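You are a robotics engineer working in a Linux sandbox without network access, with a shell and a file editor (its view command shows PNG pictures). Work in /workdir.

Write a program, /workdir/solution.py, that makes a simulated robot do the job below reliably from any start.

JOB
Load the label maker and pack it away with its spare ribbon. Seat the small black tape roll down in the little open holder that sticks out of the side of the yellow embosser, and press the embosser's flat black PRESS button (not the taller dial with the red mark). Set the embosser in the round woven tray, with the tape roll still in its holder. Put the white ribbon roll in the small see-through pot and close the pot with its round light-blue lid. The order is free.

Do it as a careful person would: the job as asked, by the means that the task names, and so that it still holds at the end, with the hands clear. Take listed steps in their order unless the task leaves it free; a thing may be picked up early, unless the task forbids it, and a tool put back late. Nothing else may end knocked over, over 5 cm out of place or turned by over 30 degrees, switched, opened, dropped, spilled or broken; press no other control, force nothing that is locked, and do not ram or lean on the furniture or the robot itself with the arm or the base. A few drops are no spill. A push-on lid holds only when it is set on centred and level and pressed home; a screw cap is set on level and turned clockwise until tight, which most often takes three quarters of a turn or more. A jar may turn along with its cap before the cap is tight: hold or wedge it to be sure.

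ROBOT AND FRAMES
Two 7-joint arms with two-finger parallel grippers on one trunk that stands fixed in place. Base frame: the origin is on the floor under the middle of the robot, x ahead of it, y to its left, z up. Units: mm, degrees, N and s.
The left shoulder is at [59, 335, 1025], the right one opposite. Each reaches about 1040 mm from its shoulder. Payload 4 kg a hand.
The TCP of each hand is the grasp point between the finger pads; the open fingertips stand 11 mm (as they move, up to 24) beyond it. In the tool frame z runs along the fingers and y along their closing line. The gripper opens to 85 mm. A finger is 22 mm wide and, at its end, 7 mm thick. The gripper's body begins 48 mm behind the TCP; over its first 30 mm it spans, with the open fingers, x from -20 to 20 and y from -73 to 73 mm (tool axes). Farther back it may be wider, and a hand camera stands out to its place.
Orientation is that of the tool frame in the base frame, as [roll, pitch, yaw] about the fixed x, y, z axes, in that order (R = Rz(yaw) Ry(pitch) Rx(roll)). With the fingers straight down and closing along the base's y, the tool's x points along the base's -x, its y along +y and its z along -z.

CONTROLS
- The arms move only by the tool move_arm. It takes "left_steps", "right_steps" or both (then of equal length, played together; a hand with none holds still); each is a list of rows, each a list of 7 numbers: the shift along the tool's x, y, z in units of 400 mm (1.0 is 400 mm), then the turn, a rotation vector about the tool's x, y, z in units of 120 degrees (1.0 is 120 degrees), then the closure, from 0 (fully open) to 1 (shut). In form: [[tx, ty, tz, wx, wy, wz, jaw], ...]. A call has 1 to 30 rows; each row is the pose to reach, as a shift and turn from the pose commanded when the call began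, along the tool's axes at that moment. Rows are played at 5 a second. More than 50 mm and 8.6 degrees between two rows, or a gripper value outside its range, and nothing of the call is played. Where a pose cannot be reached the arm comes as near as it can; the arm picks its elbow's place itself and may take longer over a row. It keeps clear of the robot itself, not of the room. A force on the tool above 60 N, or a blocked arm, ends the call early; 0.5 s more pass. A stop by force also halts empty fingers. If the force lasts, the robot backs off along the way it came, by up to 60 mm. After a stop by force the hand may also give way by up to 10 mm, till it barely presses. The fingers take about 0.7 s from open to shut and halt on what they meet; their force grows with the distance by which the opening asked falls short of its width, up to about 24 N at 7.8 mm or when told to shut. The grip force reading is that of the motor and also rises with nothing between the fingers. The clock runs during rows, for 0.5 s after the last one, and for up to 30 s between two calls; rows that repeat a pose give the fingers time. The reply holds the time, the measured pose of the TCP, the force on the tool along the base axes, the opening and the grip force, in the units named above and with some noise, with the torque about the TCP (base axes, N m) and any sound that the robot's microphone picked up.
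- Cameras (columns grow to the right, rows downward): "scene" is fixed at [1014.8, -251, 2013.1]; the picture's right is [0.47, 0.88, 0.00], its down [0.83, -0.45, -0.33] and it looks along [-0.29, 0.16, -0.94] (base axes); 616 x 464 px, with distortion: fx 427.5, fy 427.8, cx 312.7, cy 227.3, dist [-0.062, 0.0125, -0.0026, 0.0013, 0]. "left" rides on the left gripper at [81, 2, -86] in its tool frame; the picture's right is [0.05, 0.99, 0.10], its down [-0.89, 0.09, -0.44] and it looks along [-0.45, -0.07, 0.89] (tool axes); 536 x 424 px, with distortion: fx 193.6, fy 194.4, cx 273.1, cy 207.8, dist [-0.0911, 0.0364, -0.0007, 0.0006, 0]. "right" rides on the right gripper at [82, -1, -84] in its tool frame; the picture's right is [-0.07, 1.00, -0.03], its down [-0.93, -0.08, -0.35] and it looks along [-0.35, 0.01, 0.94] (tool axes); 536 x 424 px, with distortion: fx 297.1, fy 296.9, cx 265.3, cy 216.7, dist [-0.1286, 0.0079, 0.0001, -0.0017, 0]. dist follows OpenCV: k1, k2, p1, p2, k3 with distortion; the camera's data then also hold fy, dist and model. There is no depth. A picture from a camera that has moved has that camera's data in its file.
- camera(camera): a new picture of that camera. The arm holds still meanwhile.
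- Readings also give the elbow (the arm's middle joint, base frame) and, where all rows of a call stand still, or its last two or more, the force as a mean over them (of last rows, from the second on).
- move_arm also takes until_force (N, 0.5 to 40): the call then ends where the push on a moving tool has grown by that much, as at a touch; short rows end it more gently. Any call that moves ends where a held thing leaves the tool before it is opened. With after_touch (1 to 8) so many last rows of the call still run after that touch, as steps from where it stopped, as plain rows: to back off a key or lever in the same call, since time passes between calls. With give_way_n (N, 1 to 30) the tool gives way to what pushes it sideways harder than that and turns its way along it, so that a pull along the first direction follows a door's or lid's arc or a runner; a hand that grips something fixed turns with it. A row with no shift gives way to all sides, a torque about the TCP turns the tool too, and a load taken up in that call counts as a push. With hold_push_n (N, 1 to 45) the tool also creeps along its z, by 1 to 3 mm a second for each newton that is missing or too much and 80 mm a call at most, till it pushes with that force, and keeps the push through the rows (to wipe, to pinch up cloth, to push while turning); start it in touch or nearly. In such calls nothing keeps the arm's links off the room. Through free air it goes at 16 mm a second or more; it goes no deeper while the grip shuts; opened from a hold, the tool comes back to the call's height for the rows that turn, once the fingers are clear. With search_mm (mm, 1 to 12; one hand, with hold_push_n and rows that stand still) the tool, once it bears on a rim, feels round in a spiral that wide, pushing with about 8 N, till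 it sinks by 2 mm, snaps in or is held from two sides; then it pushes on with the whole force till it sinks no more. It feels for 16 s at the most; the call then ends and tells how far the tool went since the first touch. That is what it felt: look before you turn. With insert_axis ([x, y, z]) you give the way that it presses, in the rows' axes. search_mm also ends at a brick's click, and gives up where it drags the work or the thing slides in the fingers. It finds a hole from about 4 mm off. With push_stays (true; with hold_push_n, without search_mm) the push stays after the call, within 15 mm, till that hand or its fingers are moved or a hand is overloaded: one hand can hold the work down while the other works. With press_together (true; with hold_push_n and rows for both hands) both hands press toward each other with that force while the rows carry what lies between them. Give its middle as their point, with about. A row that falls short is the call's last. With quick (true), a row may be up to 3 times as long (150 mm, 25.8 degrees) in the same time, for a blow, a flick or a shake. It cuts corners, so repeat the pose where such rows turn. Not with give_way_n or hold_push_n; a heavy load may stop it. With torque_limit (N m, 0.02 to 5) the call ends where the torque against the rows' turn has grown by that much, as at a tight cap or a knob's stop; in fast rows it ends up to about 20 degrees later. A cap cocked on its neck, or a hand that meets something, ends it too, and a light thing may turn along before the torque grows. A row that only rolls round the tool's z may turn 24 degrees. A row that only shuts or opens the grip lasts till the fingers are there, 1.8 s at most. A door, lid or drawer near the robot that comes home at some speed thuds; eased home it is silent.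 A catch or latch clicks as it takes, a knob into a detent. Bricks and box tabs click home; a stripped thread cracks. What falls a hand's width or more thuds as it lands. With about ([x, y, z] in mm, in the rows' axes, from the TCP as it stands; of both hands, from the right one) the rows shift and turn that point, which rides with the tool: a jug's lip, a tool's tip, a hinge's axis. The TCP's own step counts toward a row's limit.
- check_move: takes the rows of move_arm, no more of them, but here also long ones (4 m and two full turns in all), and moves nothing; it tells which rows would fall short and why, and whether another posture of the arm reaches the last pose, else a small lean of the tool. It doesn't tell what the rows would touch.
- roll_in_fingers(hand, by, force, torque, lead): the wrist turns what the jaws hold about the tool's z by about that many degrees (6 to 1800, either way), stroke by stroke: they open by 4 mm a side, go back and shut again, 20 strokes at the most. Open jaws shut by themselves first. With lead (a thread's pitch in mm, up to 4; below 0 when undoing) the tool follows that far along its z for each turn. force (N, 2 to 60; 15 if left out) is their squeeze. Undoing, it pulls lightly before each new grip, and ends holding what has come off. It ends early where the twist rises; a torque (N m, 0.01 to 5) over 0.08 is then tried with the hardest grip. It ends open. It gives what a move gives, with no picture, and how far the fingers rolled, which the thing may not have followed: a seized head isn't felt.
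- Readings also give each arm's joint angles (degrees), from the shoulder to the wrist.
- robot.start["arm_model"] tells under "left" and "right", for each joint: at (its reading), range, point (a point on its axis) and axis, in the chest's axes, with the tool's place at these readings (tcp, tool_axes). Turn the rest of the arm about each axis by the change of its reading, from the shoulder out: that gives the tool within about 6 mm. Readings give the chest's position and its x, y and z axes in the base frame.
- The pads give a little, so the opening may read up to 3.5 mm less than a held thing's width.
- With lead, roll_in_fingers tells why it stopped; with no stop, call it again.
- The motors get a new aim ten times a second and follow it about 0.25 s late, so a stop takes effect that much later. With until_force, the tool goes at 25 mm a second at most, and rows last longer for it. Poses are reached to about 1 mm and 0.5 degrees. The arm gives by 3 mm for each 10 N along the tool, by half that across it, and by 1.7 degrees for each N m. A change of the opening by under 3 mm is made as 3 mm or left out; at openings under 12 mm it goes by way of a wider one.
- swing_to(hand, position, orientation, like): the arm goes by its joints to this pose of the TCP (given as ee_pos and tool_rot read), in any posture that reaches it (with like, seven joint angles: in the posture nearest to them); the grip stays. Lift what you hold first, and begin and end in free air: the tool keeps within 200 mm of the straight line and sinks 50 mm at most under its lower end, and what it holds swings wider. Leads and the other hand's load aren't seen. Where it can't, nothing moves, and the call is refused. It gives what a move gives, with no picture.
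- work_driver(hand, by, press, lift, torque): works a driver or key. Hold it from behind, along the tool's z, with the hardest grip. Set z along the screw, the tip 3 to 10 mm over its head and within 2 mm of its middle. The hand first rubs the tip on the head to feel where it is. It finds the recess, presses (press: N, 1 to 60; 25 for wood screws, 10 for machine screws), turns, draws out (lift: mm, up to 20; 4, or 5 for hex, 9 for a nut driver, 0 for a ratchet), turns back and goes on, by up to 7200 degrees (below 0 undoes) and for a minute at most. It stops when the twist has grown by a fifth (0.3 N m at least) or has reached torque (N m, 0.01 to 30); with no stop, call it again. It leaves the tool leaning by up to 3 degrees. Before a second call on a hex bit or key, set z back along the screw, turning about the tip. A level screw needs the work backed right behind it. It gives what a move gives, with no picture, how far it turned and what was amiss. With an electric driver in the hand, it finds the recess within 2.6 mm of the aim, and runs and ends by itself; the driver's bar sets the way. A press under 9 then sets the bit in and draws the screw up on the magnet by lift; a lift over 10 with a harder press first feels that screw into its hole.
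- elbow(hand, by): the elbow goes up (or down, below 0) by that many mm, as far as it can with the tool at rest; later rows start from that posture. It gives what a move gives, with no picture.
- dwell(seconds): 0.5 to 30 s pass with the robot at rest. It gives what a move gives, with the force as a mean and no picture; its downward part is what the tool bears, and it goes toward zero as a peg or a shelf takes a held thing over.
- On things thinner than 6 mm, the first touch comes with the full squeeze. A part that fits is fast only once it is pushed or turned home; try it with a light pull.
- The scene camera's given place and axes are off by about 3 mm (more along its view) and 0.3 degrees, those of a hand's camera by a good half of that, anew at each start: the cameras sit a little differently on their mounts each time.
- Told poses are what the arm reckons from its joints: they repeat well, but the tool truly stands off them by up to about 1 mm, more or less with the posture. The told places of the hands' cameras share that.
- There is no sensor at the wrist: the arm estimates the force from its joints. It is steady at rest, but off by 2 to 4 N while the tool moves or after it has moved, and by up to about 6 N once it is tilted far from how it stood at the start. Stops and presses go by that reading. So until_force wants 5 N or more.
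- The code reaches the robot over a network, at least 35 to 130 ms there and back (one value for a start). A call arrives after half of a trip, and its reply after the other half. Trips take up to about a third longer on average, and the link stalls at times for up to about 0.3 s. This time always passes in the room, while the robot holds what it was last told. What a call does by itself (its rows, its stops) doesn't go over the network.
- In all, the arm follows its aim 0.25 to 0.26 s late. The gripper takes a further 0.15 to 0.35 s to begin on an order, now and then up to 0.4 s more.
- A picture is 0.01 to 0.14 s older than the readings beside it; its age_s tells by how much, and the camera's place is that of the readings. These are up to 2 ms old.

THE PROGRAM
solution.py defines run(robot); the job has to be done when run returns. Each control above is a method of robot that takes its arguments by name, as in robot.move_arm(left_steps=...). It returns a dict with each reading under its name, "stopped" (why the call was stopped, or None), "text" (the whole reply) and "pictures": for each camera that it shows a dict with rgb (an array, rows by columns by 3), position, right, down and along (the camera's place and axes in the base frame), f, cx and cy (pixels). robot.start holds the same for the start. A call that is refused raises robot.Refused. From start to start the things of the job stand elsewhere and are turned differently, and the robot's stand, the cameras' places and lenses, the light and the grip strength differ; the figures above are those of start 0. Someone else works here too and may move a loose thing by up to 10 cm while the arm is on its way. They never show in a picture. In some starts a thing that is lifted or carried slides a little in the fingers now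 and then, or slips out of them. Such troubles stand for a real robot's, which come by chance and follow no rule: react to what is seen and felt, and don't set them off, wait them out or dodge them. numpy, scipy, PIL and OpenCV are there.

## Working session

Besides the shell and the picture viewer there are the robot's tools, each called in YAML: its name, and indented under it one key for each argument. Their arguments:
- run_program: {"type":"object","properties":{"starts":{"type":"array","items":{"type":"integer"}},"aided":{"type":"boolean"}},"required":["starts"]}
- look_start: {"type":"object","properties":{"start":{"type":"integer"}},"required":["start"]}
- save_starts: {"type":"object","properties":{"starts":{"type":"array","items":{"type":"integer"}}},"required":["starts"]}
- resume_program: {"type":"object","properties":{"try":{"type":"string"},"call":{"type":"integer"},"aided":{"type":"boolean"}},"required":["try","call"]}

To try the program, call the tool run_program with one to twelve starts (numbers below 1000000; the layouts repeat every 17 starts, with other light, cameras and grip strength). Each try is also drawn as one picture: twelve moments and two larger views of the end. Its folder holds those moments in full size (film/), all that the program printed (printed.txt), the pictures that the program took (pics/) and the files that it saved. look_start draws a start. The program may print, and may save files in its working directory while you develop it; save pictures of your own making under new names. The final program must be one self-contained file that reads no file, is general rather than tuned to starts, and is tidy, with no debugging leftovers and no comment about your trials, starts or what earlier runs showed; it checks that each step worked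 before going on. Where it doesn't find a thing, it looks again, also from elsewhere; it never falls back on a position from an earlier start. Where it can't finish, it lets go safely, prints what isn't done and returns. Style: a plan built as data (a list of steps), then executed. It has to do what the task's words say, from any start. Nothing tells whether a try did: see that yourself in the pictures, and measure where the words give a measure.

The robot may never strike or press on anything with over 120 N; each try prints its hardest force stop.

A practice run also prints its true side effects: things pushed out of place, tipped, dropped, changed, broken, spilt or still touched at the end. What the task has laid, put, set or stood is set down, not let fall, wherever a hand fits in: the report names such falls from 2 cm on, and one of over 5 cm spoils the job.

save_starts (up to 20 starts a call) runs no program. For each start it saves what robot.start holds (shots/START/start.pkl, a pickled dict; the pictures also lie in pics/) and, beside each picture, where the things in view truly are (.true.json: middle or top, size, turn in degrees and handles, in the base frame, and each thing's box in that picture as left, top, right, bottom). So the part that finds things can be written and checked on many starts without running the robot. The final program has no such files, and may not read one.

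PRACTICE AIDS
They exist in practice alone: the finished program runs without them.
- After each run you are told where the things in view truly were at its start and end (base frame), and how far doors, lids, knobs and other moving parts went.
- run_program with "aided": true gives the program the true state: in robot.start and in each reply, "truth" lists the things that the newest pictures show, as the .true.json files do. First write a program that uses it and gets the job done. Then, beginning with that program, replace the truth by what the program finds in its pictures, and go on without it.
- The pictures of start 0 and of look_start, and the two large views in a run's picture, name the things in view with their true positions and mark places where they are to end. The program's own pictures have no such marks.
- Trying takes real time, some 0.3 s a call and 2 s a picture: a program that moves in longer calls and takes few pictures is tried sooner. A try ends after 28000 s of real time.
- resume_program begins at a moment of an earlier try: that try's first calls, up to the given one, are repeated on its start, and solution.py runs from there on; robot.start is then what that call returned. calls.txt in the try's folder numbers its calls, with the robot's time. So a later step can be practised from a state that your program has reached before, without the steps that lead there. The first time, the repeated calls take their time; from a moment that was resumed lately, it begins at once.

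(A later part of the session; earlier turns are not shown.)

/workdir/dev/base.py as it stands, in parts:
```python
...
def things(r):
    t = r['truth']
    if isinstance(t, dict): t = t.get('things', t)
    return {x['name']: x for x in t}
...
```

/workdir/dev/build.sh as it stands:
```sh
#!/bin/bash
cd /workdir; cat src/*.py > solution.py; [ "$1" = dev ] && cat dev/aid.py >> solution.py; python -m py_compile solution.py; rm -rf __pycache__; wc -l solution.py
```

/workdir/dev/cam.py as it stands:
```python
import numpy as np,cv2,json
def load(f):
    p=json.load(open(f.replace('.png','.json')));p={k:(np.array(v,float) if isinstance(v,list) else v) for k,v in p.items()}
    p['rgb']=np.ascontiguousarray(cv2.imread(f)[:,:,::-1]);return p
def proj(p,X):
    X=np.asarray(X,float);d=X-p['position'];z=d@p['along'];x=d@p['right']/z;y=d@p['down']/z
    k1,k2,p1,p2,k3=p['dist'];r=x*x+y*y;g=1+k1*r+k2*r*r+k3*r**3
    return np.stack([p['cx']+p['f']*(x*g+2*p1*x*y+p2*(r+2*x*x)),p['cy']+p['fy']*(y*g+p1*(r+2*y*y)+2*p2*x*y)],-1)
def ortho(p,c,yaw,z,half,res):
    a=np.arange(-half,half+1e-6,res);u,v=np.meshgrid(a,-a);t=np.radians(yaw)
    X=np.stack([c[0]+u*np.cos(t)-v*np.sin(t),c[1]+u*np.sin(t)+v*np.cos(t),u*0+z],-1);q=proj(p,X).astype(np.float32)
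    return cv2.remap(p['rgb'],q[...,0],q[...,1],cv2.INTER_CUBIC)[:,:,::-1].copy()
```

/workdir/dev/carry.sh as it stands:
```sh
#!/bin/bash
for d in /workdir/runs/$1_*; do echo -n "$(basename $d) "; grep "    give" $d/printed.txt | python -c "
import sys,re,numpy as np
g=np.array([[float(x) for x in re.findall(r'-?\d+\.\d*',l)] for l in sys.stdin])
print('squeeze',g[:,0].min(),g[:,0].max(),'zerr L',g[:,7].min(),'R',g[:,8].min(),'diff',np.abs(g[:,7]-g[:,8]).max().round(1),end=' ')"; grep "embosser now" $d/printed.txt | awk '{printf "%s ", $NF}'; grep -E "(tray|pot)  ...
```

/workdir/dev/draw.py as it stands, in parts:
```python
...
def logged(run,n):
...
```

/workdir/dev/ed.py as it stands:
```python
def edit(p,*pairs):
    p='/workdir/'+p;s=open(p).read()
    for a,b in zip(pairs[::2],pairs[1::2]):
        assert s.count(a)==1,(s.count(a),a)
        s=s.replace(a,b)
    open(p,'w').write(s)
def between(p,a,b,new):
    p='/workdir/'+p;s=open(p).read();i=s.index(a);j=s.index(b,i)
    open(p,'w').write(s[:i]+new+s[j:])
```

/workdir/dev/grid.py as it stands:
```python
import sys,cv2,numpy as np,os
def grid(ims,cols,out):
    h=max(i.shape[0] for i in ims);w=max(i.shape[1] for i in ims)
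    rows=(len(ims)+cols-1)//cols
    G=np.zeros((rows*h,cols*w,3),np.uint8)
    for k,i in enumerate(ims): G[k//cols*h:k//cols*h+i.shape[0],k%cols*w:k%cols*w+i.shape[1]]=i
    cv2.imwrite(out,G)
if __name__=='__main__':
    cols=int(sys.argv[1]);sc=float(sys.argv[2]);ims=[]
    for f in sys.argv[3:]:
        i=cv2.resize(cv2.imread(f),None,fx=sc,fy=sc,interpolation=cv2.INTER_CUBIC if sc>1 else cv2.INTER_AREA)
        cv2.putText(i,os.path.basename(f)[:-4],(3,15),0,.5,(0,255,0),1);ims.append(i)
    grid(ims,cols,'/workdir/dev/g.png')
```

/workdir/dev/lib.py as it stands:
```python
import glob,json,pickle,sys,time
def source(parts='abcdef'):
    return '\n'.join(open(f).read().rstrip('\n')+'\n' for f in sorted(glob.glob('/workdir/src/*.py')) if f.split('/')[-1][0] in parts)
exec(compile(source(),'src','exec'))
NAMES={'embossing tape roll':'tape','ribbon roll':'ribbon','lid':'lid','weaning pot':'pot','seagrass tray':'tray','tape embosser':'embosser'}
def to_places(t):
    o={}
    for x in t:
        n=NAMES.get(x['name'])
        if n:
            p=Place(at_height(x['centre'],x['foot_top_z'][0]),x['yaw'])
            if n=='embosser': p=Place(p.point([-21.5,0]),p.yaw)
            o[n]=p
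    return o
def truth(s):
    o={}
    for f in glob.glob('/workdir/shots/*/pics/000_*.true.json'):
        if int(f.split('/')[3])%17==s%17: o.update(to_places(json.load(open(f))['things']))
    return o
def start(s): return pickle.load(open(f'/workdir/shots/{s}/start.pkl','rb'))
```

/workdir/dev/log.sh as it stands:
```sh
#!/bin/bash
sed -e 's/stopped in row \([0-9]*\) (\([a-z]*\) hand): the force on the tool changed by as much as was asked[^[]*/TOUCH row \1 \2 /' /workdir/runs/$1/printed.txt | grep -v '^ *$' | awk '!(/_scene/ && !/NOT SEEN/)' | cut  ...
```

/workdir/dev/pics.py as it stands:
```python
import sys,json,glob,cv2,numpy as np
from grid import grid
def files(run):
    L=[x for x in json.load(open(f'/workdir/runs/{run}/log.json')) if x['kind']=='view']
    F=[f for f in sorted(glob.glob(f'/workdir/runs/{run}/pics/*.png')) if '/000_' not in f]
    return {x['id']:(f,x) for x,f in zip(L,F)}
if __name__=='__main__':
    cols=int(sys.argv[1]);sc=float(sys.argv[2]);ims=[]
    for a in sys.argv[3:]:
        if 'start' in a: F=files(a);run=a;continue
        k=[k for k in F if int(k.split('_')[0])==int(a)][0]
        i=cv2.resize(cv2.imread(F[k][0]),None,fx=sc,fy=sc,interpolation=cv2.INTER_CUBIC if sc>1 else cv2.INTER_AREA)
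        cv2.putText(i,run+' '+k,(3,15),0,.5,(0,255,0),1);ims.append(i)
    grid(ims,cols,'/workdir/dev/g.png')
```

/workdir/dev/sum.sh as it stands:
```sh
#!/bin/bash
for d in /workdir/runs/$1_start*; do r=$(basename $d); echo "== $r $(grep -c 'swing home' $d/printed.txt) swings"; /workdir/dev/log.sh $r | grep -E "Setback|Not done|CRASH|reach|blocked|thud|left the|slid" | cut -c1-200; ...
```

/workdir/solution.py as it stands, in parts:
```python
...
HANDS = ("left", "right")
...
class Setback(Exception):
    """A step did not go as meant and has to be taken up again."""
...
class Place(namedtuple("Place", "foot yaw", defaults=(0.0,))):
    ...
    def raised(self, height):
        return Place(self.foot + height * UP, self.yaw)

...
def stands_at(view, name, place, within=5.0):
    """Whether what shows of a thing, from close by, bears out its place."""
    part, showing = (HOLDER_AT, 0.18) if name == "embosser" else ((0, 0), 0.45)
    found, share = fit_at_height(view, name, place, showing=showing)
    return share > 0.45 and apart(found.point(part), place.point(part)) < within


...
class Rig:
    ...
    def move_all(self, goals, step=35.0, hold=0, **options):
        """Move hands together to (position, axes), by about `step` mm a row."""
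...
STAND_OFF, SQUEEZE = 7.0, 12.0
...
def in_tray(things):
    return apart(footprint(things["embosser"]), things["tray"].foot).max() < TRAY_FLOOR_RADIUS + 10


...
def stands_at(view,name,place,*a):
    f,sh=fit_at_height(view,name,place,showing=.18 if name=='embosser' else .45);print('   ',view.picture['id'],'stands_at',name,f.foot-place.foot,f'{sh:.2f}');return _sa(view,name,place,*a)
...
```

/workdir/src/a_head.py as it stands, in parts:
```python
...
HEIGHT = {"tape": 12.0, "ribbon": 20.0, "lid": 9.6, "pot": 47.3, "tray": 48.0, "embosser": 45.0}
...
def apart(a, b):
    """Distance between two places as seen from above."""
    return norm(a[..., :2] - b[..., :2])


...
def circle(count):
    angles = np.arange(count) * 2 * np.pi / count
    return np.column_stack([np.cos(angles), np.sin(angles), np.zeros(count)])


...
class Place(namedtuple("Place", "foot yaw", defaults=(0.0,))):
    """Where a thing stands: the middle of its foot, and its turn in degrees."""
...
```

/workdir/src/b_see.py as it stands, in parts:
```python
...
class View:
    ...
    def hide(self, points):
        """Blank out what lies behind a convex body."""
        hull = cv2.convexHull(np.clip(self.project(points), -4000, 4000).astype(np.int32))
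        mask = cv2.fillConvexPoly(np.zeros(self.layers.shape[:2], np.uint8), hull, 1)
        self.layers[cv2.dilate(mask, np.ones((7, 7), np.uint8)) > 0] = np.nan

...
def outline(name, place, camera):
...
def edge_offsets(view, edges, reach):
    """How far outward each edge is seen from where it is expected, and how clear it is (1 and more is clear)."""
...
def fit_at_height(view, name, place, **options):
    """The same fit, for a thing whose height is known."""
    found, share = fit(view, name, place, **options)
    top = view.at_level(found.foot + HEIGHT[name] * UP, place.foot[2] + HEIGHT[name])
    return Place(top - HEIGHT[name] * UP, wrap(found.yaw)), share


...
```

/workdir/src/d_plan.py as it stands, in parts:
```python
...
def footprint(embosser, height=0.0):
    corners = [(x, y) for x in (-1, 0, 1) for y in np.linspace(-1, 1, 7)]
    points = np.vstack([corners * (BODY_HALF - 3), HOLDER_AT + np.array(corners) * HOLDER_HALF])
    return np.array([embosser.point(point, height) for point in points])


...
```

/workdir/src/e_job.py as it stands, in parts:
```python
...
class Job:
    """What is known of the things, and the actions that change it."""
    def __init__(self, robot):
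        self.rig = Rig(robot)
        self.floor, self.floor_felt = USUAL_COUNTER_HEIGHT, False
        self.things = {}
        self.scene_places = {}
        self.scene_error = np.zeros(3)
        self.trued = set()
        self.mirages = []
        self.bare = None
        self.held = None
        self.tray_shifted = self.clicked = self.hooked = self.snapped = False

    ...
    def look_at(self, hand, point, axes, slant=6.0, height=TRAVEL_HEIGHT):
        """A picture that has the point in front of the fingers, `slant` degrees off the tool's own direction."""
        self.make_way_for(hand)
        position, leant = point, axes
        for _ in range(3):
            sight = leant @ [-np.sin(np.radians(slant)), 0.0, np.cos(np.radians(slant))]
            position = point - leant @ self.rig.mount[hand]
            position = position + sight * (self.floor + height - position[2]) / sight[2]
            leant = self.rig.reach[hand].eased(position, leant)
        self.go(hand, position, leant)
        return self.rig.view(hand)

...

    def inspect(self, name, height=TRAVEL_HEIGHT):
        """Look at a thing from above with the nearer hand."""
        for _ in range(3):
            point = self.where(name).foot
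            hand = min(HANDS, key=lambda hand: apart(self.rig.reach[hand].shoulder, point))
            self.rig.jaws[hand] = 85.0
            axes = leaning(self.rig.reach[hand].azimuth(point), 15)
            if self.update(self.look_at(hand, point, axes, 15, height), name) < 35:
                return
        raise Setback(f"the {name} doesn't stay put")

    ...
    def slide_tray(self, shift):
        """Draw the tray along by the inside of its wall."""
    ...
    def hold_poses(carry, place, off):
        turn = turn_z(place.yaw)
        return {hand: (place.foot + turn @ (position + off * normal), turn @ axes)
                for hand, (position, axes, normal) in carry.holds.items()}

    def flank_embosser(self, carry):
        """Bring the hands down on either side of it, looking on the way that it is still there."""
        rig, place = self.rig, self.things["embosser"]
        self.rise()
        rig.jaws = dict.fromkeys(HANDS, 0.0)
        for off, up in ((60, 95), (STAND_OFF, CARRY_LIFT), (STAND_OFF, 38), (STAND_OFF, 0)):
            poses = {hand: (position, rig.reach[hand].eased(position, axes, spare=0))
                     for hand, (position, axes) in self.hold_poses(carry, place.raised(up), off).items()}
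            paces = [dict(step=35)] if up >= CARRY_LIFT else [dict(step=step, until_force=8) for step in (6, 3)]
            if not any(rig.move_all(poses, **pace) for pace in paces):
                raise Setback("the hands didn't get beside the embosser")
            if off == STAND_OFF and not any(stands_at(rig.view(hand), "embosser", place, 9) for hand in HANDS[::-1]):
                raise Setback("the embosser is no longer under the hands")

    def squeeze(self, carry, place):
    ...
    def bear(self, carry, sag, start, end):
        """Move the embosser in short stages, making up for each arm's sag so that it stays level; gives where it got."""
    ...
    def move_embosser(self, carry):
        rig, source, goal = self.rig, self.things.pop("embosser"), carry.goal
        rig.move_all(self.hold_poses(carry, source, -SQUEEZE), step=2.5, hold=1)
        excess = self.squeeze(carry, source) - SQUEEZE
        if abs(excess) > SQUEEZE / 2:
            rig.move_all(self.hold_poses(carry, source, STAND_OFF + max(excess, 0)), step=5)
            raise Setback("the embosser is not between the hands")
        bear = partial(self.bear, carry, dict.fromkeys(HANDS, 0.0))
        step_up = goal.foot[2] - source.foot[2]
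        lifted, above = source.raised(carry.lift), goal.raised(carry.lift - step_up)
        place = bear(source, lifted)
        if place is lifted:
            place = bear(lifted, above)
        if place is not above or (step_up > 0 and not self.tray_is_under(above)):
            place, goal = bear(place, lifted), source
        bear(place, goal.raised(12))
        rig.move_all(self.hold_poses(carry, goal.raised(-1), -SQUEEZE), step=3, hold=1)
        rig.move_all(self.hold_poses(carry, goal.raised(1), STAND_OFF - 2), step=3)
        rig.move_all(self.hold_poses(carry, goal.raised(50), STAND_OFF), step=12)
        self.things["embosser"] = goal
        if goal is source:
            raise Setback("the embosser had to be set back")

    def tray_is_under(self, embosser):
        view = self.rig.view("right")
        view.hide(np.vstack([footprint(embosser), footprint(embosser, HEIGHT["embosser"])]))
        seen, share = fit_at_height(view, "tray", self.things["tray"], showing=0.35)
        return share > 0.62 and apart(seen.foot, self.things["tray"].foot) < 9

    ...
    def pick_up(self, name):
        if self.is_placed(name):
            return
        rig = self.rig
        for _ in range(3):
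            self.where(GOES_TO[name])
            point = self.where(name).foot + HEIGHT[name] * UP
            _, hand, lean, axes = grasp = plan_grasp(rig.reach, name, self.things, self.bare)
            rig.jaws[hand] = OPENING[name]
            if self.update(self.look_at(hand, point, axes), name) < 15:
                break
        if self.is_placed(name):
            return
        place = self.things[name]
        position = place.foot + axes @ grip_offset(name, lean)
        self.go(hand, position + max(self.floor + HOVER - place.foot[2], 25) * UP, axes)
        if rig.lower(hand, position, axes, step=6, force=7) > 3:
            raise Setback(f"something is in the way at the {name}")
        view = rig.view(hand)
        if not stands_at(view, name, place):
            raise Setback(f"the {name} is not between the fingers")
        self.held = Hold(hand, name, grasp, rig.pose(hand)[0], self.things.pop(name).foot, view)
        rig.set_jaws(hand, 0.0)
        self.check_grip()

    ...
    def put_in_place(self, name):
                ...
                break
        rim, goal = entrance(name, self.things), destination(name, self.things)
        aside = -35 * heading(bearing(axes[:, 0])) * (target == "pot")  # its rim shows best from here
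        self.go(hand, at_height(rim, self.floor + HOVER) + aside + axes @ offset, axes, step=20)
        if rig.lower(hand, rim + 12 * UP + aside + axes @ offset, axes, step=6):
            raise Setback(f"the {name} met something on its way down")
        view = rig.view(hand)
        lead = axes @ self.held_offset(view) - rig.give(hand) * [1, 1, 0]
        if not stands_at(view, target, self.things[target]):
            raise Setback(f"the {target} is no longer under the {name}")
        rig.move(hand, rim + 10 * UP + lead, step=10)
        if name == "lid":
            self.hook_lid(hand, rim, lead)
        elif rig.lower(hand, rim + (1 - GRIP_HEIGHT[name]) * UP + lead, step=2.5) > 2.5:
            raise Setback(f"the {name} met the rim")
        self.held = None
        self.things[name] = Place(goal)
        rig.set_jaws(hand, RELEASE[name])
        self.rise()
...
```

```bash
cd /workdir && dev/sum.sh 032; dev/carry.sh 032 2>/dev/null; for s in 52 63 42; do echo "=== $s"; dev/log.sh 032_start$s 200 | sed -n '/carry_embosser/,/pick_up tape/p' | head -70; done
```

```text
== 032_start42 2 swings
Setback: the embosser had to be set back
Setback: the embosser had to be set back
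== 032_start52 2 swings
== 032_start63 2 swings
032_start42 squeeze 12.6 13.3 zerr L -3.5 R -3.9 diff 2.4 3 0 3 0 3 
032_start52 squeeze 12.8 13.0 zerr L -4.0 R -0.8 diff 3.2 3 
032_start63 squeeze 11.6 12.7 zerr L -6.1 R -2.4 diff 6.7 0 6  pot now [792. 115. 903.] (was [795. 117. 903.])  
=== 52
#19 t46.2 carry_embosser
#19 t46.2 inspect tray
    021_right tray [ 774.6 -286.9  898.2] 0.0 like 1.00 err [ 0.6  4.1 -0.8] 0.0 tilt 0
#21 t49.6 inspect embosser
    023_right embosser [779.5  -6.3 898.2] -5.1 like 1.48 err [-1.1  2.8 -0.8] -0.1 tilt 0
    carry cost 39 Place(foot=array([ 748.6, -289.9,  903.5]), yaw=0) 66.0 None
    026_right stands_at embosser [ 1.1 -0.2  0. ] 0.86
    028_right stands_at embosser [1.2 0.2 0. ] 0.79
    030_right stands_at embosser [0.9 0.4 0. ] 0.68
#30 t68.8 move_embosser
    give 12.8 [array([ 3.2, 13. , -0.3]), array([  1.5, -12.6,   2.5])] z err [-0.3  2.5]
    give 13.0 [array([ 3.1, 14. , -4. ]), array([  1.2, -11.9,  -0.8])] z err [-4.  -0.8]
    give 13.0 [array([ 3. , 14. , -4.5]), array([  1.5, -11.9,  -0.2])] z err [-2.4  0.1]
    give 12.9 [array([ 3.7, 14.1, -4.2]), array([  1.6, -11.6,  -0.7])] z err [-0.9 -0.4]
    give 12.8 [array([ 3.9, 13.5, -4.8]), array([  0.5, -11.9,  -0.8])] z err [-1.  -0.3]
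    give 12.8 [array([ 4.4, 13.2, -5.2]), array([  0.8, -12.1,  -0.8])] z err [-0.9 -0.2]
    give 12.9 [array([ 4.3, 12.7, -5.3]), array([ -0.1, -13. ,  -1.4])] z err [-0.5 -0.7]
    give 12.8 [array([ 3.8, 12.7, -6.3]), array([  0.6, -12.8,   0.1])] z err [-1.3  1.1]
    give 12.9 [array([ 4. , 12.7, -6.7]), array([ -0.2, -13. ,  -0.7])] z err [-1.  -0.3]
      ~ embosser now [ 750.5 -289.6  957. ] (was [780.6  -9.1 899. ]) tilt 3
    give 12.9 [array([ 3.9, 12.9, -6.4]), array([ -0.2, -12.8,  -0.2])] z err [-0.2  0.4]
#44 t91.3 inspect embosser
    048_right embosser [ 750.2 -285.6  903.5] -0.6 like 1.35 err [-0.3  3.  -1.5] 0.4 tilt 0
#48 t100.1 pick_up tape
=== 63
#19 t50.4 carry_embosser
#19 t50.4 inspect tray
    021_right tray [ 757.1 -423.1  901.2] -0.0 like 1.00 err [ 1.1 -2.1 -1.8] -0.0 tilt 0
#21 t52.4 inspect embosser
    023_right embosser [831.5 -66.5 901.2] -174.2 like 1.50 err [ 1.1 -0.7 -1.8] -0.2 tilt 0
    carry cost 36 Place(foot=array([771.5, -26.5, 901.2]), yaw=np.float64(135.77688786933527)) 28.0 None
    026_right stands_at embosser [ 0.9 -1.5  0. ] 0.78
    028_right stands_at embosser [ 1.  -1.7  0. ] 0.78
    030_right stands_at embosser [ 0.9 -2.5  0. ] 0.71
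#30 t72.4 move_embosser
    give 12.7 [array([ 2.4, 12.9,  0.8]), array([  3. , -12.6,   0.3])] z err [0.8 0.3]
    give 12.7 [array([ 2.5, 12.3, -3.6]), array([  2.8, -13.2,  -2.4])] z err [-3.6 -2.4]
    give 12.5 [array([ 3.1, 12. , -2.5]), array([  2.2, -13. ,  -3.1])] z err [-0.7 -1.8]
    give 12.4 [array([ 4.5, 13. , -1.2]), array([  0.6, -11.4,  -4.2])] z err [ 0.9 -2. ]
    give 12.2 [array([ 5.2, 12.8, -1.9]), array([  0.2, -11.4,  -3.8])] z err [-0.2 -0.6]
    give 12.0 [array([ 6.7, 12.9, -1.3]), array([ -1. , -10.2,  -4.2])] z err [ 0.4 -0.7]
    give 12.1 [array([ 7.7, 13.2, -0.6]), array([-1.8, -9.6, -4.3])] z err [ 0.9 -0.4]
    give 12.0 [array([ 8.4, 13.6, -0.5]), array([-3.9, -8.1, -5.3])] z err [ 0.6 -1.2]
    give 12.1 [array([ 8.4, 13.8, -0.5]), array([-4.4, -7.5, -5.3])] z err [ 0.3 -0.5]
#42 t89.3 inspect embosser
      ~ embosser now [770.7 -23.7 903. ] (was [830.4 -65.8 903. ]) tilt 0
    046_right embosser [771.6 -24.3 901.2] 137.0 like 1.45 err [ 0.9 -0.7 -1.8] 0.0 tilt 0
    carry cost 26 Place(foot=array([ 724.4, -416.1,  906.5]), yaw=90) 66.0 None
    049_right stands_at embosser [1.3 2.1 0. ] 0.88
    051_right stands_at embosser [1.1 2.3 0. ] 0.80
    053_right stands_at embosser [1.3 1.  0. ] 0.54
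#53 t111.7 move_embosser
    give 12.0 [array([-3.7,  6.7, -0.1]), array([  9.4, -14.3,   1.5])] z err [-0.1  1.5]
    give 11.6 [array([-2.7,  8.5, -6.1]), array([  8.2, -13.7,   0.6])] z err [-6.1  0.6]
    give 11.9 [array([-2.1,  8.8, -5.4]), array([  8.5, -14.6,   1. ])] z err [-2.4  0.6]
    give 12.1 [array([-1.3,  9.7, -5. ]), array([  7.6, -14.5,  -0.4])] z err [-0.8 -1.1]
    give 11.8 [array([ 0.1,  9.8, -4.9]), array([  6.8, -14.5,   0.1])] z err [-0.3 -0.1]
    give 11.8 [array([ 1.1, 10.3, -5.9]), array([  4.7, -14.8,  -1. ])] z err [-1.2 -1.1]
    give 11.9 [array([ 2.2, 10.7, -5. ]), array([  3.7, -14.6,  -1.5])] z err [ 0.3 -1.1]
    give 11.8 [array([ 3.7, 11.2, -6.1]), array([  2.4, -14. ,  -0. ])] z err [-0.9  0.9]
    give 11.8 [array([ 5. , 10.6, -5.4]), array([  1.5, -14.2,  -0.8])] z err [ 0.2 -0.4]
    give 11.9 [array([ 6.1, 10.8, -5.3]), array([  0.7, -13.8,  -0.7])] z err [ 0.2 -0.1]
    give 11.7 [array([ 6.5, 10.1, -6.2]), array([ -0.8, -13.3,  -1. ])] z err [-0.8 -0.4]
      ~ embosser now [ 726.1 -417.4  959. ] (was [770.7 -23.7 903. ]) tilt 6
    give 11.7 [array([ 6.3, 10.2, -9.6]), array([ -0.4, -13.1,  -1.1])] z err [-3.8 -0.3]
#69 t137.9 inspect embosser
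    073_right embosser [ 726.3 -417.2  906.5] 87.8 like 1.18 err [ 0.5 -0.7 -2.5] 0.8 tilt 0
#73 t148.0 pick_up tape
=== 42
#19 t48.5 carry_embosser
#19 t48.5 inspect tray
    021_right tray [ 701.  -404.8  908.5] 0.0 like 1.00 err [ 3.   3.2 -0.5] 0.0 tilt 0
#21 t50.7 inspect embosser
    023_right embosser [ 706.6 -131.5  908.5] -27.8 like 1.48 err [ 1.6  4.4 -0.5] 0.2 tilt 0
    carry cost 34 Place(foot=array([ 680.2, -419.7,  913.8]), yaw=-20) 66.0 None
    026_right stands_at embosser [ 2.1 -3.2  0. ] 0.77
    028_right stands_at embosser [ 1.8 -2.7  0. ] 0.71
    030_right stands_at embosser [ 1.5 -2.6  0. ] 0.46
#30 t66.9 move_embosser
    give 12.9 [array([ 7.9, 13.8, -1. ]), array([-3.4, -9.4, -0.4])] z err [-1.  -0.4]
    give 12.9 [array([ 8.5, 14.5, -3.5]), array([-2.5, -8.9, -2.7])] z err [-3.5 -2.7]
    give 12.9 [array([ 8.3, 14.2, -3.5]), array([-3.2, -9. , -3.7])] z err [-1.7 -2.3]
    give 13.0 [array([ 8.6, 14.8, -3.6]), array([-2.8, -8.5, -3. ])] z err [-1.  -0.4]
    give 12.9 [array([ 8.7, 14.1, -3.7]), array([-2.6, -9.1, -2.4])] z err [-0.6  0.4]
    give 12.8 [array([ 8.8, 13.7, -3.7]), array([-2.7, -9.3, -1.9])] z err [-0.2  0.7]
    give 12.7 [array([ 9. , 13.1, -4.4]), array([-2.8, -9.4, -1.6])] z err [-0.8  0.6]
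    give 13.0 [array([ 8.8, 13. , -3.7]), array([ -2.9, -10.3,  -2.9])] z err [ 0.3 -0.9]
    give 12.8 [array([ 8.8, 12.2, -5. ]), array([ -3.1, -10.7,  -1.2])] z err [-1.2  1.2]
      ~ embosser now [ 684.9 -418.3  969. ] (was [ 705.  -135.9  909. ]) tilt 3
    give 12.8 [array([ 8.7, 12.4, -4.5]), array([ -2.9, -10.5,  -2.5])] z err [-0.1 -0.7]
    give 12.9 [array([ 8.7, 12.8, -4.2]), array([ -3.2, -10.2,  -1.9])] z err [0.3 0.3]
    give 12.6 [array([ 8.4, 12.9, -3.9]), array([-3. , -9.7, -2.9])] z err [ 0.5 -0.8]
    give 12.8 [array([ 8.6, 13.4, -3.5]), array([-3.1, -9.3, -2.4])] z err [0.6 0.1]
    give 12.9 [array([ 8.3, 13.3, -3.5]), array([-3. , -9.9, -3.6])] z err [ 0.3 -1.2]
    give 12.9 [array([ 7.9, 14.2, -3.1]), array([-2.6, -9.4, -2.9])] z err [0.6 0.1]
    give 12.8 [array([ 7.4, 14.3, -3.5]), array([-3.2, -9. , -3.6])] z err [-0.1 -0.6]
    give 12.9 [array([ 8., 14., -3.]), array([-3.7, -9.1, -3.6])] z err [ 0.5 -0.3]
Setback: the embosser had to be set back
#53 t106.1 survey
      ~ embosser now [ 708.  -130.9  909. ] (was [ 684.9 -418.3  969. ]) tilt 0
#54 t106.1 carry_embosser
#54 t106.1 inspect tray
    056_right tray [ 701.3 -404.6  908.5] 0.0 like 1.00 err [ 3.3  3.4 -0.5] 0.0 tilt 0
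#56 t109.3 inspect embosser
    058_right embosser [ 709.3 -126.9  908.5] -28.0 like 1.48 err [ 1.3  4.  -0.5] -0.0 tilt 0
    carry cost 34 Place(foot=array([ 680.4, -419.5,  913.8]), yaw=-20) 66.0 None
    061_right stands_at embosser [ 2. -3.  0.] 0.78
    063_right stands_at embosser [ 2.2 -2.6  0. ] 0.70
    065_right stands_at embosser [ 1.6 -2.   0. ] 0.42
    066_left stands_at embosser [ 0. -3.  0.] 0.59
#66 t125.6 move_embosser
    give 13.0 [array([ 8.3, 13.4, -1.2]), array([-3.6, -9.6, -0.3])] z err [-1.2 -0.3]
    give 12.8 [array([ 8.1, 14.4, -3.3]), array([-3.3, -8.4, -3.9])] z err [-3.3 -3.9]
    give 12.9 [array([ 8.3, 14.4, -2.8]), array([-3.3, -8.7, -4.1])] z err [-1.1 -2.1]
    give 12.8 [array([ 8.6, 14.4, -4.1]), array([-3. , -8.4, -2.8])] z err [-1.9  0.3]
    give 12.8 [array([ 8.8, 13.9, -3.4]), array([-2.3, -9.2, -2.9])] z err [-0.2 -0. ]
    give 12.7 [array([ 9.3, 13.6, -4.6]), array([-3.3, -8.6, -2.4])] z err [-1.3  0.5]
    give 12.7 [array([ 9.3, 13.1, -4.5]), array([-2.9, -9.3, -1.7])] z err [-0.5  1. ]
    give 12.8 [array([ 9.5, 13. , -4.2]), array([-3.5, -9.5, -1.9])] z err [-0.   0.3]
    give 12.7 [array([ 9.2, 12.6, -4.5]), array([-3.2, -9.8, -1.3])] z err [-0.3  0.8]
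      ~ embosser now [ 685.1 -416.9  970. ] (was [ 708.  -130.9  909. ]) tilt 3
    give 12.9 [array([ 8.9, 12.4, -4.9]), array([ -3.5, -10.5,  -3. ])] z err [-0.5 -1.3]
    give 12.7 [array([ 8.5, 13.3, -3.8]), array([-3.2, -9.4, -2.4])] z err [ 0.9 -0.1]
    give 12.8 [array([ 8.9, 13.5, -3.7]), array([-3.5, -9. , -3.6])] z err [ 0.5 -1.2]
    give 12.9 [array([ 8. , 13.8, -3.6]), array([-3. , -9.5, -3.1])] z err [ 0.4 -0.1]
    give 12.7 [array([ 8.5, 14. , -3.3]), array([-3.1, -8.6, -3.8])] z err [ 0.5 -0.7]
    give 12.8 [array([ 7.3, 14.6, -3.1]), array([-3.2, -8.7, -2.7])] z err [0.4 0.7]
    give 12.7 [array([ 7.9, 14.8, -4. ]), array([-2.7, -8.3, -4.1])] z err [-0.6 -1. ]
    give 12.8 [array([ 8.1, 14.8, -2.8]), array([-3. , -8.3, -3.9])] z err [ 0.9 -0.3]
Setback: the embosser had to be set back
#89 t165.2 survey
      ~ embosser now [ 711.  -125.9  909. ] (was [ 685.1 -416.9  970. ]) tilt 0
#90 t165.2 carry_embosser
#90 t165.2 inspect tray
    092_right tray [ 701.1 -404.7  908.5] 0.0 like 1.00 err [ 3.1  3.3 -0.5] 0.0 tilt 0
#92 t168.4 inspect embosser
    094_right embosser [ 712.4 -122.   908.5] -28.3 like 1.48 err [ 1.4  4.  -0.5] -0.3 tilt 0
    carry cost 34 Place(foot=array([ 694.4, -425.4,  913.8]), yaw=-20) 66.0 None
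    097_right stands_at embosser [ 1.9 -2.9  0. ] 0.80
```

```bash
cd /workdir/dev && cat draw.py; cat > t16.py <<'EOF'
from lib import *
from draw import *
from grid import grid
import glob,json
np.set_printoptions(suppress=True, precision=1)
ims=[]
for f in sorted(glob.glob('/workdir/runs/0[123]*/log.json')):
    run=f.split('/')[-2]
    for x in json.load(open(f)):
        if x['kind']=='view' and x.get('true') and 'embosser' in x['true'] and x['true']['embosser'][2]>x['true']['tray'][2]+40:
            n=int(x['id'][:3]);v,T=logged(run,n)[:2];e=T['embosser']
            v.hide(np.vstack([footprint(e), footprint(e, HEIGHT["embosser"])]))
            seen,share=fit_at_height(v,'tray',T['tray'],showing=.35)
            edges=np.vstack(outline('tray',seen,v.position));o,c,p=edge_offsets(v,edges,3)
            fake=[fit_at_height(v,'tray',Place(T['tray'].foot+r*d),showing=.35) for d in circle(8) for r in (30,60)]
            print(run,n,f'{share:.2f}',seen.foot-T['tray'].foot,len(edges),np.isfinite(c).sum(),'moved: ',max([s for (q,s),(r,d) in zip(fake,[(r,d) for d in circle(8) for r in (30,60)]) if apart(q.foot,T['tray'].foot+r*d)<9],default=0))
EOF
python t16.py
```

```text
from lib import *
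from cam import load
from grid import grid
def draw(v,n,p,size=460,tag='',layer=None):
    E=np.vstack(outline(n,p,v.position));off,clear,px=edge_offsets(v,E,2.5)
    a=v.project(E[:,:3]);b=v.project(E[:,:3]+off[:,None]*E[:,3:6])
    c=(a.min(0)+a.max(0))/2;half=np.ptp(a,axis=0).max()*.62+3;k=size/2/half
    M=np.array([[k,0,size/2-k*c[0]],[0,k,size/2-k*c[1]]])
    src=np.ascontiguousarray(v.picture['rgb'][:,:,::-1]).astype(np.uint8)
    if layer is not None: src=np.repeat(np.clip(np.nan_to_num(v.layers[...,1:2])*300+40,0,255).astype(np.uint8),3,2)
    src[np.isnan(v.layers[...,0]),0]=90
    im=cv2.warpAffine(src,M,(size,size),flags=cv2.INTER_CUBIC)
    for x,y,cl in zip(a,b,clear):
        cv2.circle(im,tuple(np.rint(M@[*x,1]).astype(int)),1,(255,0,0),-1)
        if np.isfinite(cl): cv2.circle(im,tuple(np.rint(M@[*y,1]).astype(int)),2,(0,255,0) if cl>.6 else (0,0,255),-1)
    cv2.putText(im,tag,(3,15),0,.5,(0,255,0),1)
    return im
def mask(v,pos,axes,gap):
    points,tip=hand_points(gap),tip_length(gap)
    for side in (-1,1):
        for low,high in ((tip-31,tip),(tip-49,tip-29),(-70,tip-43)):
            v.hide(pos+points[(side*points[:,1]>=0)&(points[:,2]>=low)&(points[:,2]<=high)]@axes.T)
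def hand_view(f,gap):
    s=int(f.split('start')[1].split('/')[0]);v=View(load(f'../runs/{f}.png'));h=f.split('_')[-1];st=start(s);v0=View(st['pictures'][h])
    A0=Rotation.from_euler('xyz',st[h+'_tool_rot'],degrees=True).as_matrix();A=v.axes@v0.axes.T@A0
    mask(v,v.position-A@A0.T@(v0.position-st[h+'_ee_pos']),A,gap);return v,truth(s)
from pics import files
def logged(run,n):
    F=files(run);k=[k for k in F if int(k.split('_')[0])==n][0];f,x=F[k];h=k.split('_')[1]
    v=View(load(f));T={k:Place(np.array(p[:3]),p[3]) for k,p in x['true'].items()}
    if h in HANDS:
        v0=View(load(f'/workdir/runs/{run}/pics/000_{h}.png'));s=int(run.split('start')[1])
        if 'pose' in x: pos,A=np.array(x['pose'][0]),np.array(x['pose'][1])
        else:
            st=start(s);A0=Rotation.from_euler('xyz',st[h+'_tool_rot'],degrees=True).as_matrix();A=v.axes@v0.axes.T@A0
            pos=v.position-A@A0.T@(v0.position-st[h+'_ee_pos'])
        v.position+=x['shift']*v.axes[:,2];mask(v,pos,A,np.clip(x['gap'],0,85));v.pose=pos,A
    return v,T
012_start1 32 0.91 [-1.2  2.6  0. ] 96 44 moved:  0.4318181818181818
012_start5 32 0.95 [-0.7  1.1  0. ] 96 41 moved:  0.475
013_start0 41 0.92 [2.5 0.8 0. ] 96 51 moved:  0
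013_start1 32 0.91 [-1.3  3.6  0. ] 96 42 moved:  0.175
013_start12 48 0.91 [ 1.2 -0.7  0. ] 96 53 moved:  0.4090909090909091
013_start12 66 0.94 [ 1.1 -0.5  0. ] 96 53 moved:  0.43243243243243246
013_start12 84 0.92 [ 1.1 -0.7  0. ] 96 53 moved:  0.48717948717948717
013_start12 108 0.96 [ 1.5 -0.8  0. ] 96 51 moved:  0.40540540540540543
013_start12 126 0.95 [ 1.2 -0.1  0. ] 96 54 moved:  0.40540540540540543
013_start3 32 0.90 [0.7 2.4 0. ] 96 60 moved:  0.49019607843137253
013_start7 31 0.94 [2.7 1.1 0. ] 96 52 moved:  0.7446808510638298
013_start8 31 0.92 [0.4 4.7 0. ] 96 50 moved:  0.386904761904762
019_start1 32 0.88 [-1.   3.2  0. ] 96 43 moved:  0.5348837209302325
019_start10 45 0.94 [1.4 1.8 0. ] 96 65 moved:  0.4107142857142857
019_start11 32 0.92 [1.9 3.4 0. ] 96 65 moved:  0.43636363636363634
019_start12 57 0.96 [ 1.  -1.1  0. ] 96 53 moved:  0.47368421052631576
019_start2 31 0.87 [2.2 2.3 0. ] 96 45 moved:  0.2678571428571429
019_start4 31 0.86 [1.5 3.  0. ] 96 65 moved:  0.5254237288135594
019_start4 49 0.81 [1.7 3.  0. ] 96 64 moved:  0.543859649122807
019_start4 67 0.88 [1.7 2.7 0. ] 96 64 moved:  0.509090909090909
019_start4 85 0.86 [2.  2.9 0. ] 96 64 moved:  0.5
019_start4 109 0.86 [1.7 2.7 0. ] 96 56 moved:  0.5087719298245614
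019_start6 31 0.98 [ 1.9 -1.9  0. ] 96 43 moved:  0.3829787234042553
019_start7 31 0.98 [2.7 0.2 0. ] 96 51 moved:  0
019_start8 31 0.96 [0.5 4.4 0. ] 96 47 moved:  0.5106382978723404
019_start9 31 0.85 [1.  0.1 0. ] 96 41 moved:  0.41666666666666674
020_start12 48 0.94 [ 0.9 -0.2  0. ] 96 52 moved:  0.5869565217391305
020_start13 32 0.95 [-2.   1.7  0. ] 96 43 moved:  0.6410256410256411
020_start15 32 0.92 [-0.5  1.1  0. ] 96 59 moved:  0.16176470588235295
020_start16 32 0.90 [0.7 3.3 0. ] 96 61 moved:  0.5471698113207547
020_start17 31 0.84 [-1.5  2.1  0. ] 96 68 moved:  0.5384615384615384
020_start18 31 0.94 [-0.9  3.2  0. ] 96 36 moved:  0.5
020_start20 36 0.85 [1.2 0.8 0. ] 96 59 moved:  0.5625
020_start22 45 0.92 [-0.3  2.1  0. ] 96 32 moved:  0.4864864864864865
020_start29 48 0.89 [ 1.2 -1.2  0. ] 96 31 moved:  0.02702702702702703
020_start31 31 0.86 [ 0.5 -0.8  0. ] 96 33 moved:  0.47058823529411764
020_start32 36 0.90 [ 0.4 -0.4  0. ] 96 60 moved:  0.21739130434782608
020_start33 32 0.87 [0.4 4.5 0. ] 96 60 moved:  0.5283018867924528
021_start17 42 0.87 [-1.3  1.2  0. ] 96 67 moved:  0.40384615384615385
021_start22 56 0.93 [0.5 2.3 0. ] 96 41 moved:  0.16279069767441862
021_start34 53 0.93 [ 2.9 -0.   0. ] 96 41 moved:  0.23809523809523808
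021_start46 62 0.86 [0.9 1.8 0. ] 96 29 moved:  0.3888888888888889
027_start17 42 0.89 [-0.8  2.1  0. ] 96 65 moved:  0.5483870967741935
030_start68 42 0.94 [0.2 0.5 0. ] 96 64 moved:  0.15625
031_start24 39 0.95 [-0.6  3.9  0. ] 96 42 moved:  0.27906976744186046
031_start25 73 0.85 [ 1.3 -0.5  0. ] 96 53 moved:  0.5365853658536586
031_start26 41 0.82 [-0.3  0.4  0. ] 96 51 moved:  0
031_start27 43 0.90 [-0.1 -1.   0. ] 96 61 moved:  0.16
031_start28 40 0.87 [-0.5  4.1  0. ] 96 54 moved:  0.4791666666666667
031_start35 40 0.89 [1.7 1.7 0. ] 96 39 moved:  0.5897435897435898
031_start43 41 0.91 [1.2 1.5 0. ] 96 65 moved:  0.175
031_start51 42 0.90 [1.2 0.6 0. ] 96 63 moved:  0.11428571428571428
032_start42 40 0.57 [3.5 3.2 0. ] 96 20 moved:  0.2678571428571429
032_start42 76 0.57 [3.7 5.2 0. ] 96 19 moved:  0.29761904761904767
032_start42 112 0.65 [3.3 4.2 0. ] 96 25 moved:  0.32738095238095244
032_start52 40 1.00 [0. 5. 0.] 96 47 moved:  0.32558139534883723
032_start63 65 0.92 [ 2.6 -1.2  0. ] 96 40 moved:  0.6250000000000001
```

```bash
cd /workdir/dev && python - <<'EOF'
from ed import *
edit('src/e_job.py','''    def inspect(self, name, height''','''    def confirm(self, name, seen):
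        """Stop unless a close look bears out a thing's place, or it was found there again after such a doubt."""
        foot, doubted = self.things[name].foot, self.doubts.get(name)
        if not seen and (doubted is None or apart(doubted, foot) > 12):
            self.doubts[name] = foot
            raise Setback(f"the {name} seems to have been moved")

    def inspect(self, name, height''',
'''        self.mirages = []
''','''        self.mirages = []
        self.doubts = {}
''',
'''            if off == STAND_OFF and not any(stands_at(rig.view(hand), "embosser", place, 9) for hand in HANDS[::-1]):
                raise Setback("the embosser is no longer under the hands")
''','''            if off == STAND_OFF:
                self.confirm("embosser", any(stands_at(rig.view(hand), "embosser", place, 9) for hand in HANDS[::-1]))
''',
'''        if place is not above or (step_up > 0 and not self.tray_is_under(above)):
            place, goal = bear(place, lifted), source
        bear(place, goal.raised(12))
        rig.move_all(self.hold_poses(carry, goal.raised(-1), -SQUEEZE), step=3, hold=1)
        rig.move_all(self.hold_poses(carry, goal.raised(1), STAND_OFF - 2), step=3)
        rig.move_all(self.hold_poses(carry, goal.raised(50), STAND_OFF), step=12)
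        self.things["embosser"] = goal
        if goal is source:
            raise Setback("the embosser had to be set back")

    def tray_is_under(self, embosser):
        view = self.rig.view("right")
        view.hide(np.vstack([footprint(embosser), footprint(embosser, HEIGHT["embosser"])]))
        seen, share = fit_at_height(view, "tray", self.things["tray"], showing=0.35)
''','''        try:
            if place is not above:
                raise Setback("the arms were stopped with the embosser")
            if step_up > 0:
                self.confirm("tray", any(self.tray_shows(hand, above) for hand in HANDS[::-1]))
        except Setback:
            bear(bear(place, lifted), source.raised(12))
            self.release_embosser(carry, source)
            raise
        bear(place, goal.raised(12))
        self.release_embosser(carry, goal)

    def release_embosser(self, carry, place):
        self.rig.move_all(self.hold_poses(carry, place.raised(-1), -SQUEEZE), step=3, hold=1)
        self.rig.move_all(self.hold_poses(carry, place.raised(1), STAND_OFF - 2), step=3)
        self.rig.move_all(self.hold_poses(carry, place.raised(50), STAND_OFF), step=12)
        self.things["embosser"] = place

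    def tray_shows(self, hand, embosser):
        """Whether a hand's camera has the tray at its place, round the embosser that hangs over it."""
        view = self.rig.view(hand)
        view.hide(np.vstack([footprint(embosser), footprint(embosser, HEIGHT["embosser"])]))
        seen, share = fit_at_height(view, "tray", self.things["tray"], showing=0.3)
''',
'''        if not stands_at(view, name, place):
            raise Setback(f"the {name} is not between the fingers")
''','''        self.confirm(name, stands_at(view, name, place))
''',
'''        if not stands_at(view, target, self.things[target]):
            raise Setback(f"the {target} is no longer under the {name}")
''','''        self.confirm(target, stands_at(view, target, self.things[target]))
''',
'''        for _ in range(3):
            if in_tray(self.things):''','''        for _ in range(4):
            if in_tray(self.things):''')
EOF
cd ..; dev/build.sh dev
cat >> solution.py <<'EOF'
# test only: draw the tray up to the embosser first
_ce=Job.carry_embosser
def _ce2(self):
    if not hasattr(self,'x'):
        self.x=1
        for k in range(2):
            self.inspect('tray',height=190);self.slide_tray(np.array([-28.,21.,0]))
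        self.tray_shifted=False;self.scene_places={}
    _ce(self)
Job.carry_embosser=_ce2
EOF
```

```text
1547 solution.py
```

run_program:
  starts: [52]
  aided: true

```text
start 52: the program ran to its end; ended at 339 s after 190 calls; force stops 0; side effects: seagrass tray was pushed out of place; picture: runs/033_start52/film.png
truly, at the start (base frame, mm): embossing tape roll middle [664.0, -14.0, 905.0], turned -80.0 degrees; tape embosser tape bay top [848.0, 5.0, 908.0], turned -5.0 degrees; tape embosser press button middle [784.0, 35.0, 948.0], slid to -0.0 (shut 0.0, open 3.0); tape embosser middle [802.0, -11.0, 922.0], turned -5.0 degrees; seagrass tray middle [774.0, -291.0, 923.0], turned -3.0 degrees; ribbon roll middle [605.0, -9.0, 909.0], turned -93.0 degrees; weaning pot middle [609.0, 341.0, 923.0], turned -18.0 degrees; lid middle [643.0, 180.0, 904.0], turned -111.0 degrees; stain brush middle [716.0, 386.0, 916.0], turned 40.0 degrees
truly, at the end (base frame, mm): embossing tape roll middle [789.0, -309.0, 921.0], turned -116.0 degrees; tape embosser tape bay top [789.0, -306.0, 914.0], turned -30.0 degrees; tape embosser press button middle [744.0, -252.0, 954.0], slid to -0.0 (shut 0.0, open 3.0); tape embosser middle [740.0, -302.0, 928.0], turned -30.0 degrees; seagrass tray middle [724.0, -275.0, 923.0], turned -3.0 degrees; weaning pot middle [609.0, 340.0, 923.0], turned -19.0 degrees; lid middle [609.0, 340.0, 945.0], turned -5.0 degrees; stained shirt middle [709.0, 595.0, 912.0], turned -91.0 degrees; stain brush middle [716.0, 386.0, 916.0], turned 40.0 degrees; tape embosser size wheel middle [704.0, -321.0, 961.0], turned to 0.0 degrees (shut 0.0, open 180.0)
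truly, parts that move: tape embosser press button slides from 0 (shut) to 3 (open) mm: -0 at the start, -0 to 3 on the way, -0 at the end; sorting island whites bin turns from 0 (shut) to 38 (open) degrees: -0 at the start, -0 to -0 on the way, -0 at the end; tape embosser size wheel turns from 0 (shut) to 180 (open) degrees: 0 at the start, 0 to 0 on the way, 0 at the end; sorting island colours bin turns from 0 (shut) to 38 (open) degrees: -0 at the start, -0 to -0 on the way, -0 at the end
```

```bash
cd /workdir && dev/sum.sh 033; for s in 52; do echo "=== $s"; dev/log.sh 033_start$s 200 | sed -n '/inspect tray/,/pick_up tape/p' | head -70; done
```

```text
== 033_start52 2 swings
Setback: the hands didn't get beside the embosser
=== 52
#19 t46.5 inspect tray
    021_right tray [ 774.8 -287.1  898.2] -0.0 like 1.00 err [ 0.8  3.9 -0.8] -0.0 tilt 0
    lower short 0.0 give [-1.4  1.7 -2.6]
#25 t60.0 inspect tray
      ~ tray now [ 749. -269.  899.] (was [ 774. -291.  899.]) tilt 0
    028_right tray [ 749.7 -266.3  898.2] -0.0 like 0.73 err [ 0.7  2.7 -0.8] -0.0 tilt 0
    lower short 0.0 give [-2.6  1.8 -2.1]
#32 t73.7 carry_embosser
#32 t73.7 inspect tray
      ~ tray now [ 724. -248.  899.] (was [ 749. -269.  899.]) tilt 0
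    035_right tray [ 724.8 -245.3  898.2] -0.0 like 0.67 err [ 0.8  2.7 -0.8] -0.0 tilt 0
#35 t76.9 inspect embosser
    037_right embosser [779.6  -6.4 898.2] -5.1 like 1.35 err [-1.   2.7 -0.8] -0.1 tilt 0
    carry cost 56 Place(foot=array([ 699.4, -283.3,  903.5]), yaw=10) 66.0 [ -0. -34.   0.]
    lower short 0.0 give [-1.4  2.  -1.5]
#41 t94.2 inspect tray
      ~ tray now [ 724. -274.  899.] (was [ 724. -248.  899.]) tilt 0
    044_right tray [ 724.2 -270.3  898.2] 0.0 like 0.83 err [ 0.2  3.7 -0.8] 0.0 tilt 0
#44 t97.4 inspect embosser
    046_right embosser [778.8  -5.2 898.2] -5.0 like 1.43 err [-1.8  4.  -0.8] 0.0 tilt 0
    carry cost 47 Place(foot=array([778.8,  -5.2, 898.2]), yaw=np.float64(-34.969908574323256)) 28.0 None
    049_right stands_at embosser [ 2.2 -1.   0. ] 0.79
    051_right stands_at embosser [ 2.1 -1.1  0. ] 0.81
    #52 t112.9 TOUCH row 7 right [] [([774.3, 100.6, 952.7], [-4.1, 0.1, -0.5], 0.0), ([764.7, -102.0, 960.3], [0.9, -0.6, -0.4], 0.0)]
    #53 t114.2 TOUCH row 4 right [] [([774.5, 101.0, 949.0], [-2.4, -0.6, -0.7], 0.0), ([764.9, -101.8, 960.4], [-0.5, -1.4, 0.6], 0.0)]
Setback: the hands didn't get beside the embosser
#55 t119.8 survey
#56 t119.8 carry_embosser
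#56 t119.8 inspect tray
    058_right tray [ 724.5 -270.6  898.2] -0.0 like 1.00 err [ 0.5  3.4 -0.8] -0.0 tilt 0
#58 t123.4 inspect embosser
    060_right embosser [779.4  -6.  898.2] -5.1 like 1.43 err [-1.1  3.1 -0.8] -0.1 tilt 0
    carry cost 47 Place(foot=array([779.4,  -6. , 898.2]), yaw=np.float64(-35.06387155802187)) 28.0 None
    063_right stands_at embosser [ 1.7 -0.7  0. ] 0.78
    065_right stands_at embosser [ 1.7 -0.1  0. ] 0.81
    067_right stands_at embosser [ 1.2 -0.3  0. ] 0.69
#67 t140.1 move_embosser
    give 13.3 [array([ 4.2, 13.3, -0.7]), array([  1.1, -13.1,  -0.7])] z err [-0.7 -0.7]
    give 13.1 [array([ 4.8, 14.5, -2.9]), array([  0.6, -11.4,  -4.3])] z err [-2.9 -4.3]
    give 13.1 [array([ 5.4, 14.3, -2.9]), array([  1. , -11.5,  -3.6])] z err [-1.5 -1.4]
    give 13.0 [array([ 5.9, 14.9, -2.3]), array([ -0.5, -10.4,  -4. ])] z err [-0.2 -1.1]
    give 13.0 [array([ 6.7, 14.9, -1.5]), array([ -1.2, -10.3,  -5.3])] z err [ 0.7 -1.9]
    give 13.0 [array([ 8. , 15.4, -1.4]), array([-2.2, -9.3, -5.4])] z err [ 0.5 -1. ]
    give 12.8 [array([ 7.8, 14.6, -1.2]), array([-2.7, -9.4, -6.3])] z err [ 0.4 -1.4]
#77 t154.1 inspect embosser
      ~ embosser now [781.4  -3.7 899. ] (was [780.6  -9.1 899. ]) tilt 0
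    081_right embosser [780.8  -0.9 898.2] -34.9 like 1.48 err [-0.5  2.7 -0.8] 0.1 tilt 0
    carry cost 34 Place(foot=array([ 717.8, -290.2,  903.5]), yaw=-30) 66.0 None
    084_right stands_at embosser [ 3.1 -1.   0. ] 0.84
    086_right stands_at embosser [ 3.1 -0.4  0. ] 0.72
    088_right stands_at embosser [2.9 0.9 0. ] 0.46
#88 t176.7 move_embosser
    give 12.8 [array([ 7.5, 12.9, -0.3]), array([ -3.4, -10.7,   0.1])] z err [-0.3  0.1]
    give 12.7 [array([ 7. , 13.8, -2. ]), array([ -2.1, -10.8,  -5.3])] z err [-2.  -5.3]
    give 12.7 [array([ 7. , 15.1, -2.1]), array([-1.7, -9.9, -4.9])] z err [-1.1 -2.2]
    give 12.7 [array([ 7.7, 14.2, -2.7]), array([ -1.8, -10. ,  -3.6])] z err [-1.1  0.2]
    give 12.8 [array([ 8.8, 13.5, -2.7]), array([ -1.4, -10.4,  -3.8])] z err [-0.5 -0.1]
    give 12.8 [array([ 8.8, 13.3, -2.6]), array([ -1.2, -10.7,  -4. ])] z err [-0.2 -0.3]
    give 12.8 [array([ 9.2, 12.9, -2.7]), array([ -1.4, -10.6,  -3.2])] z err [-0.2  0.7]
    give 12.8 [array([ 9. , 12.7, -1.8]), array([ -1.2, -11.1,  -2.9])] z err [0.8 0.7]
    give 12.7 [array([ 9.5, 12.5, -3.7]), array([ -1.5, -10.5,  -2.1])] z err [-1.5  1.1]
      ~ embosser now [ 723.4 -290.2  960. ] (was [781.4  -3.7 899. ]) tilt 3
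    give 13.0 [array([ 8.8, 12.3, -3.3]), array([ -2.1, -11.4,  -2.5])] z err [-0.3  0.2]
#102 t198.9 inspect embosser
    106_right embosser [ 721.9 -287.5  903.5] -29.6 like 1.50 err [ 0.5  3.8 -1.5] 0.4 tilt 0
#106 t207.0 pick_up tape
```

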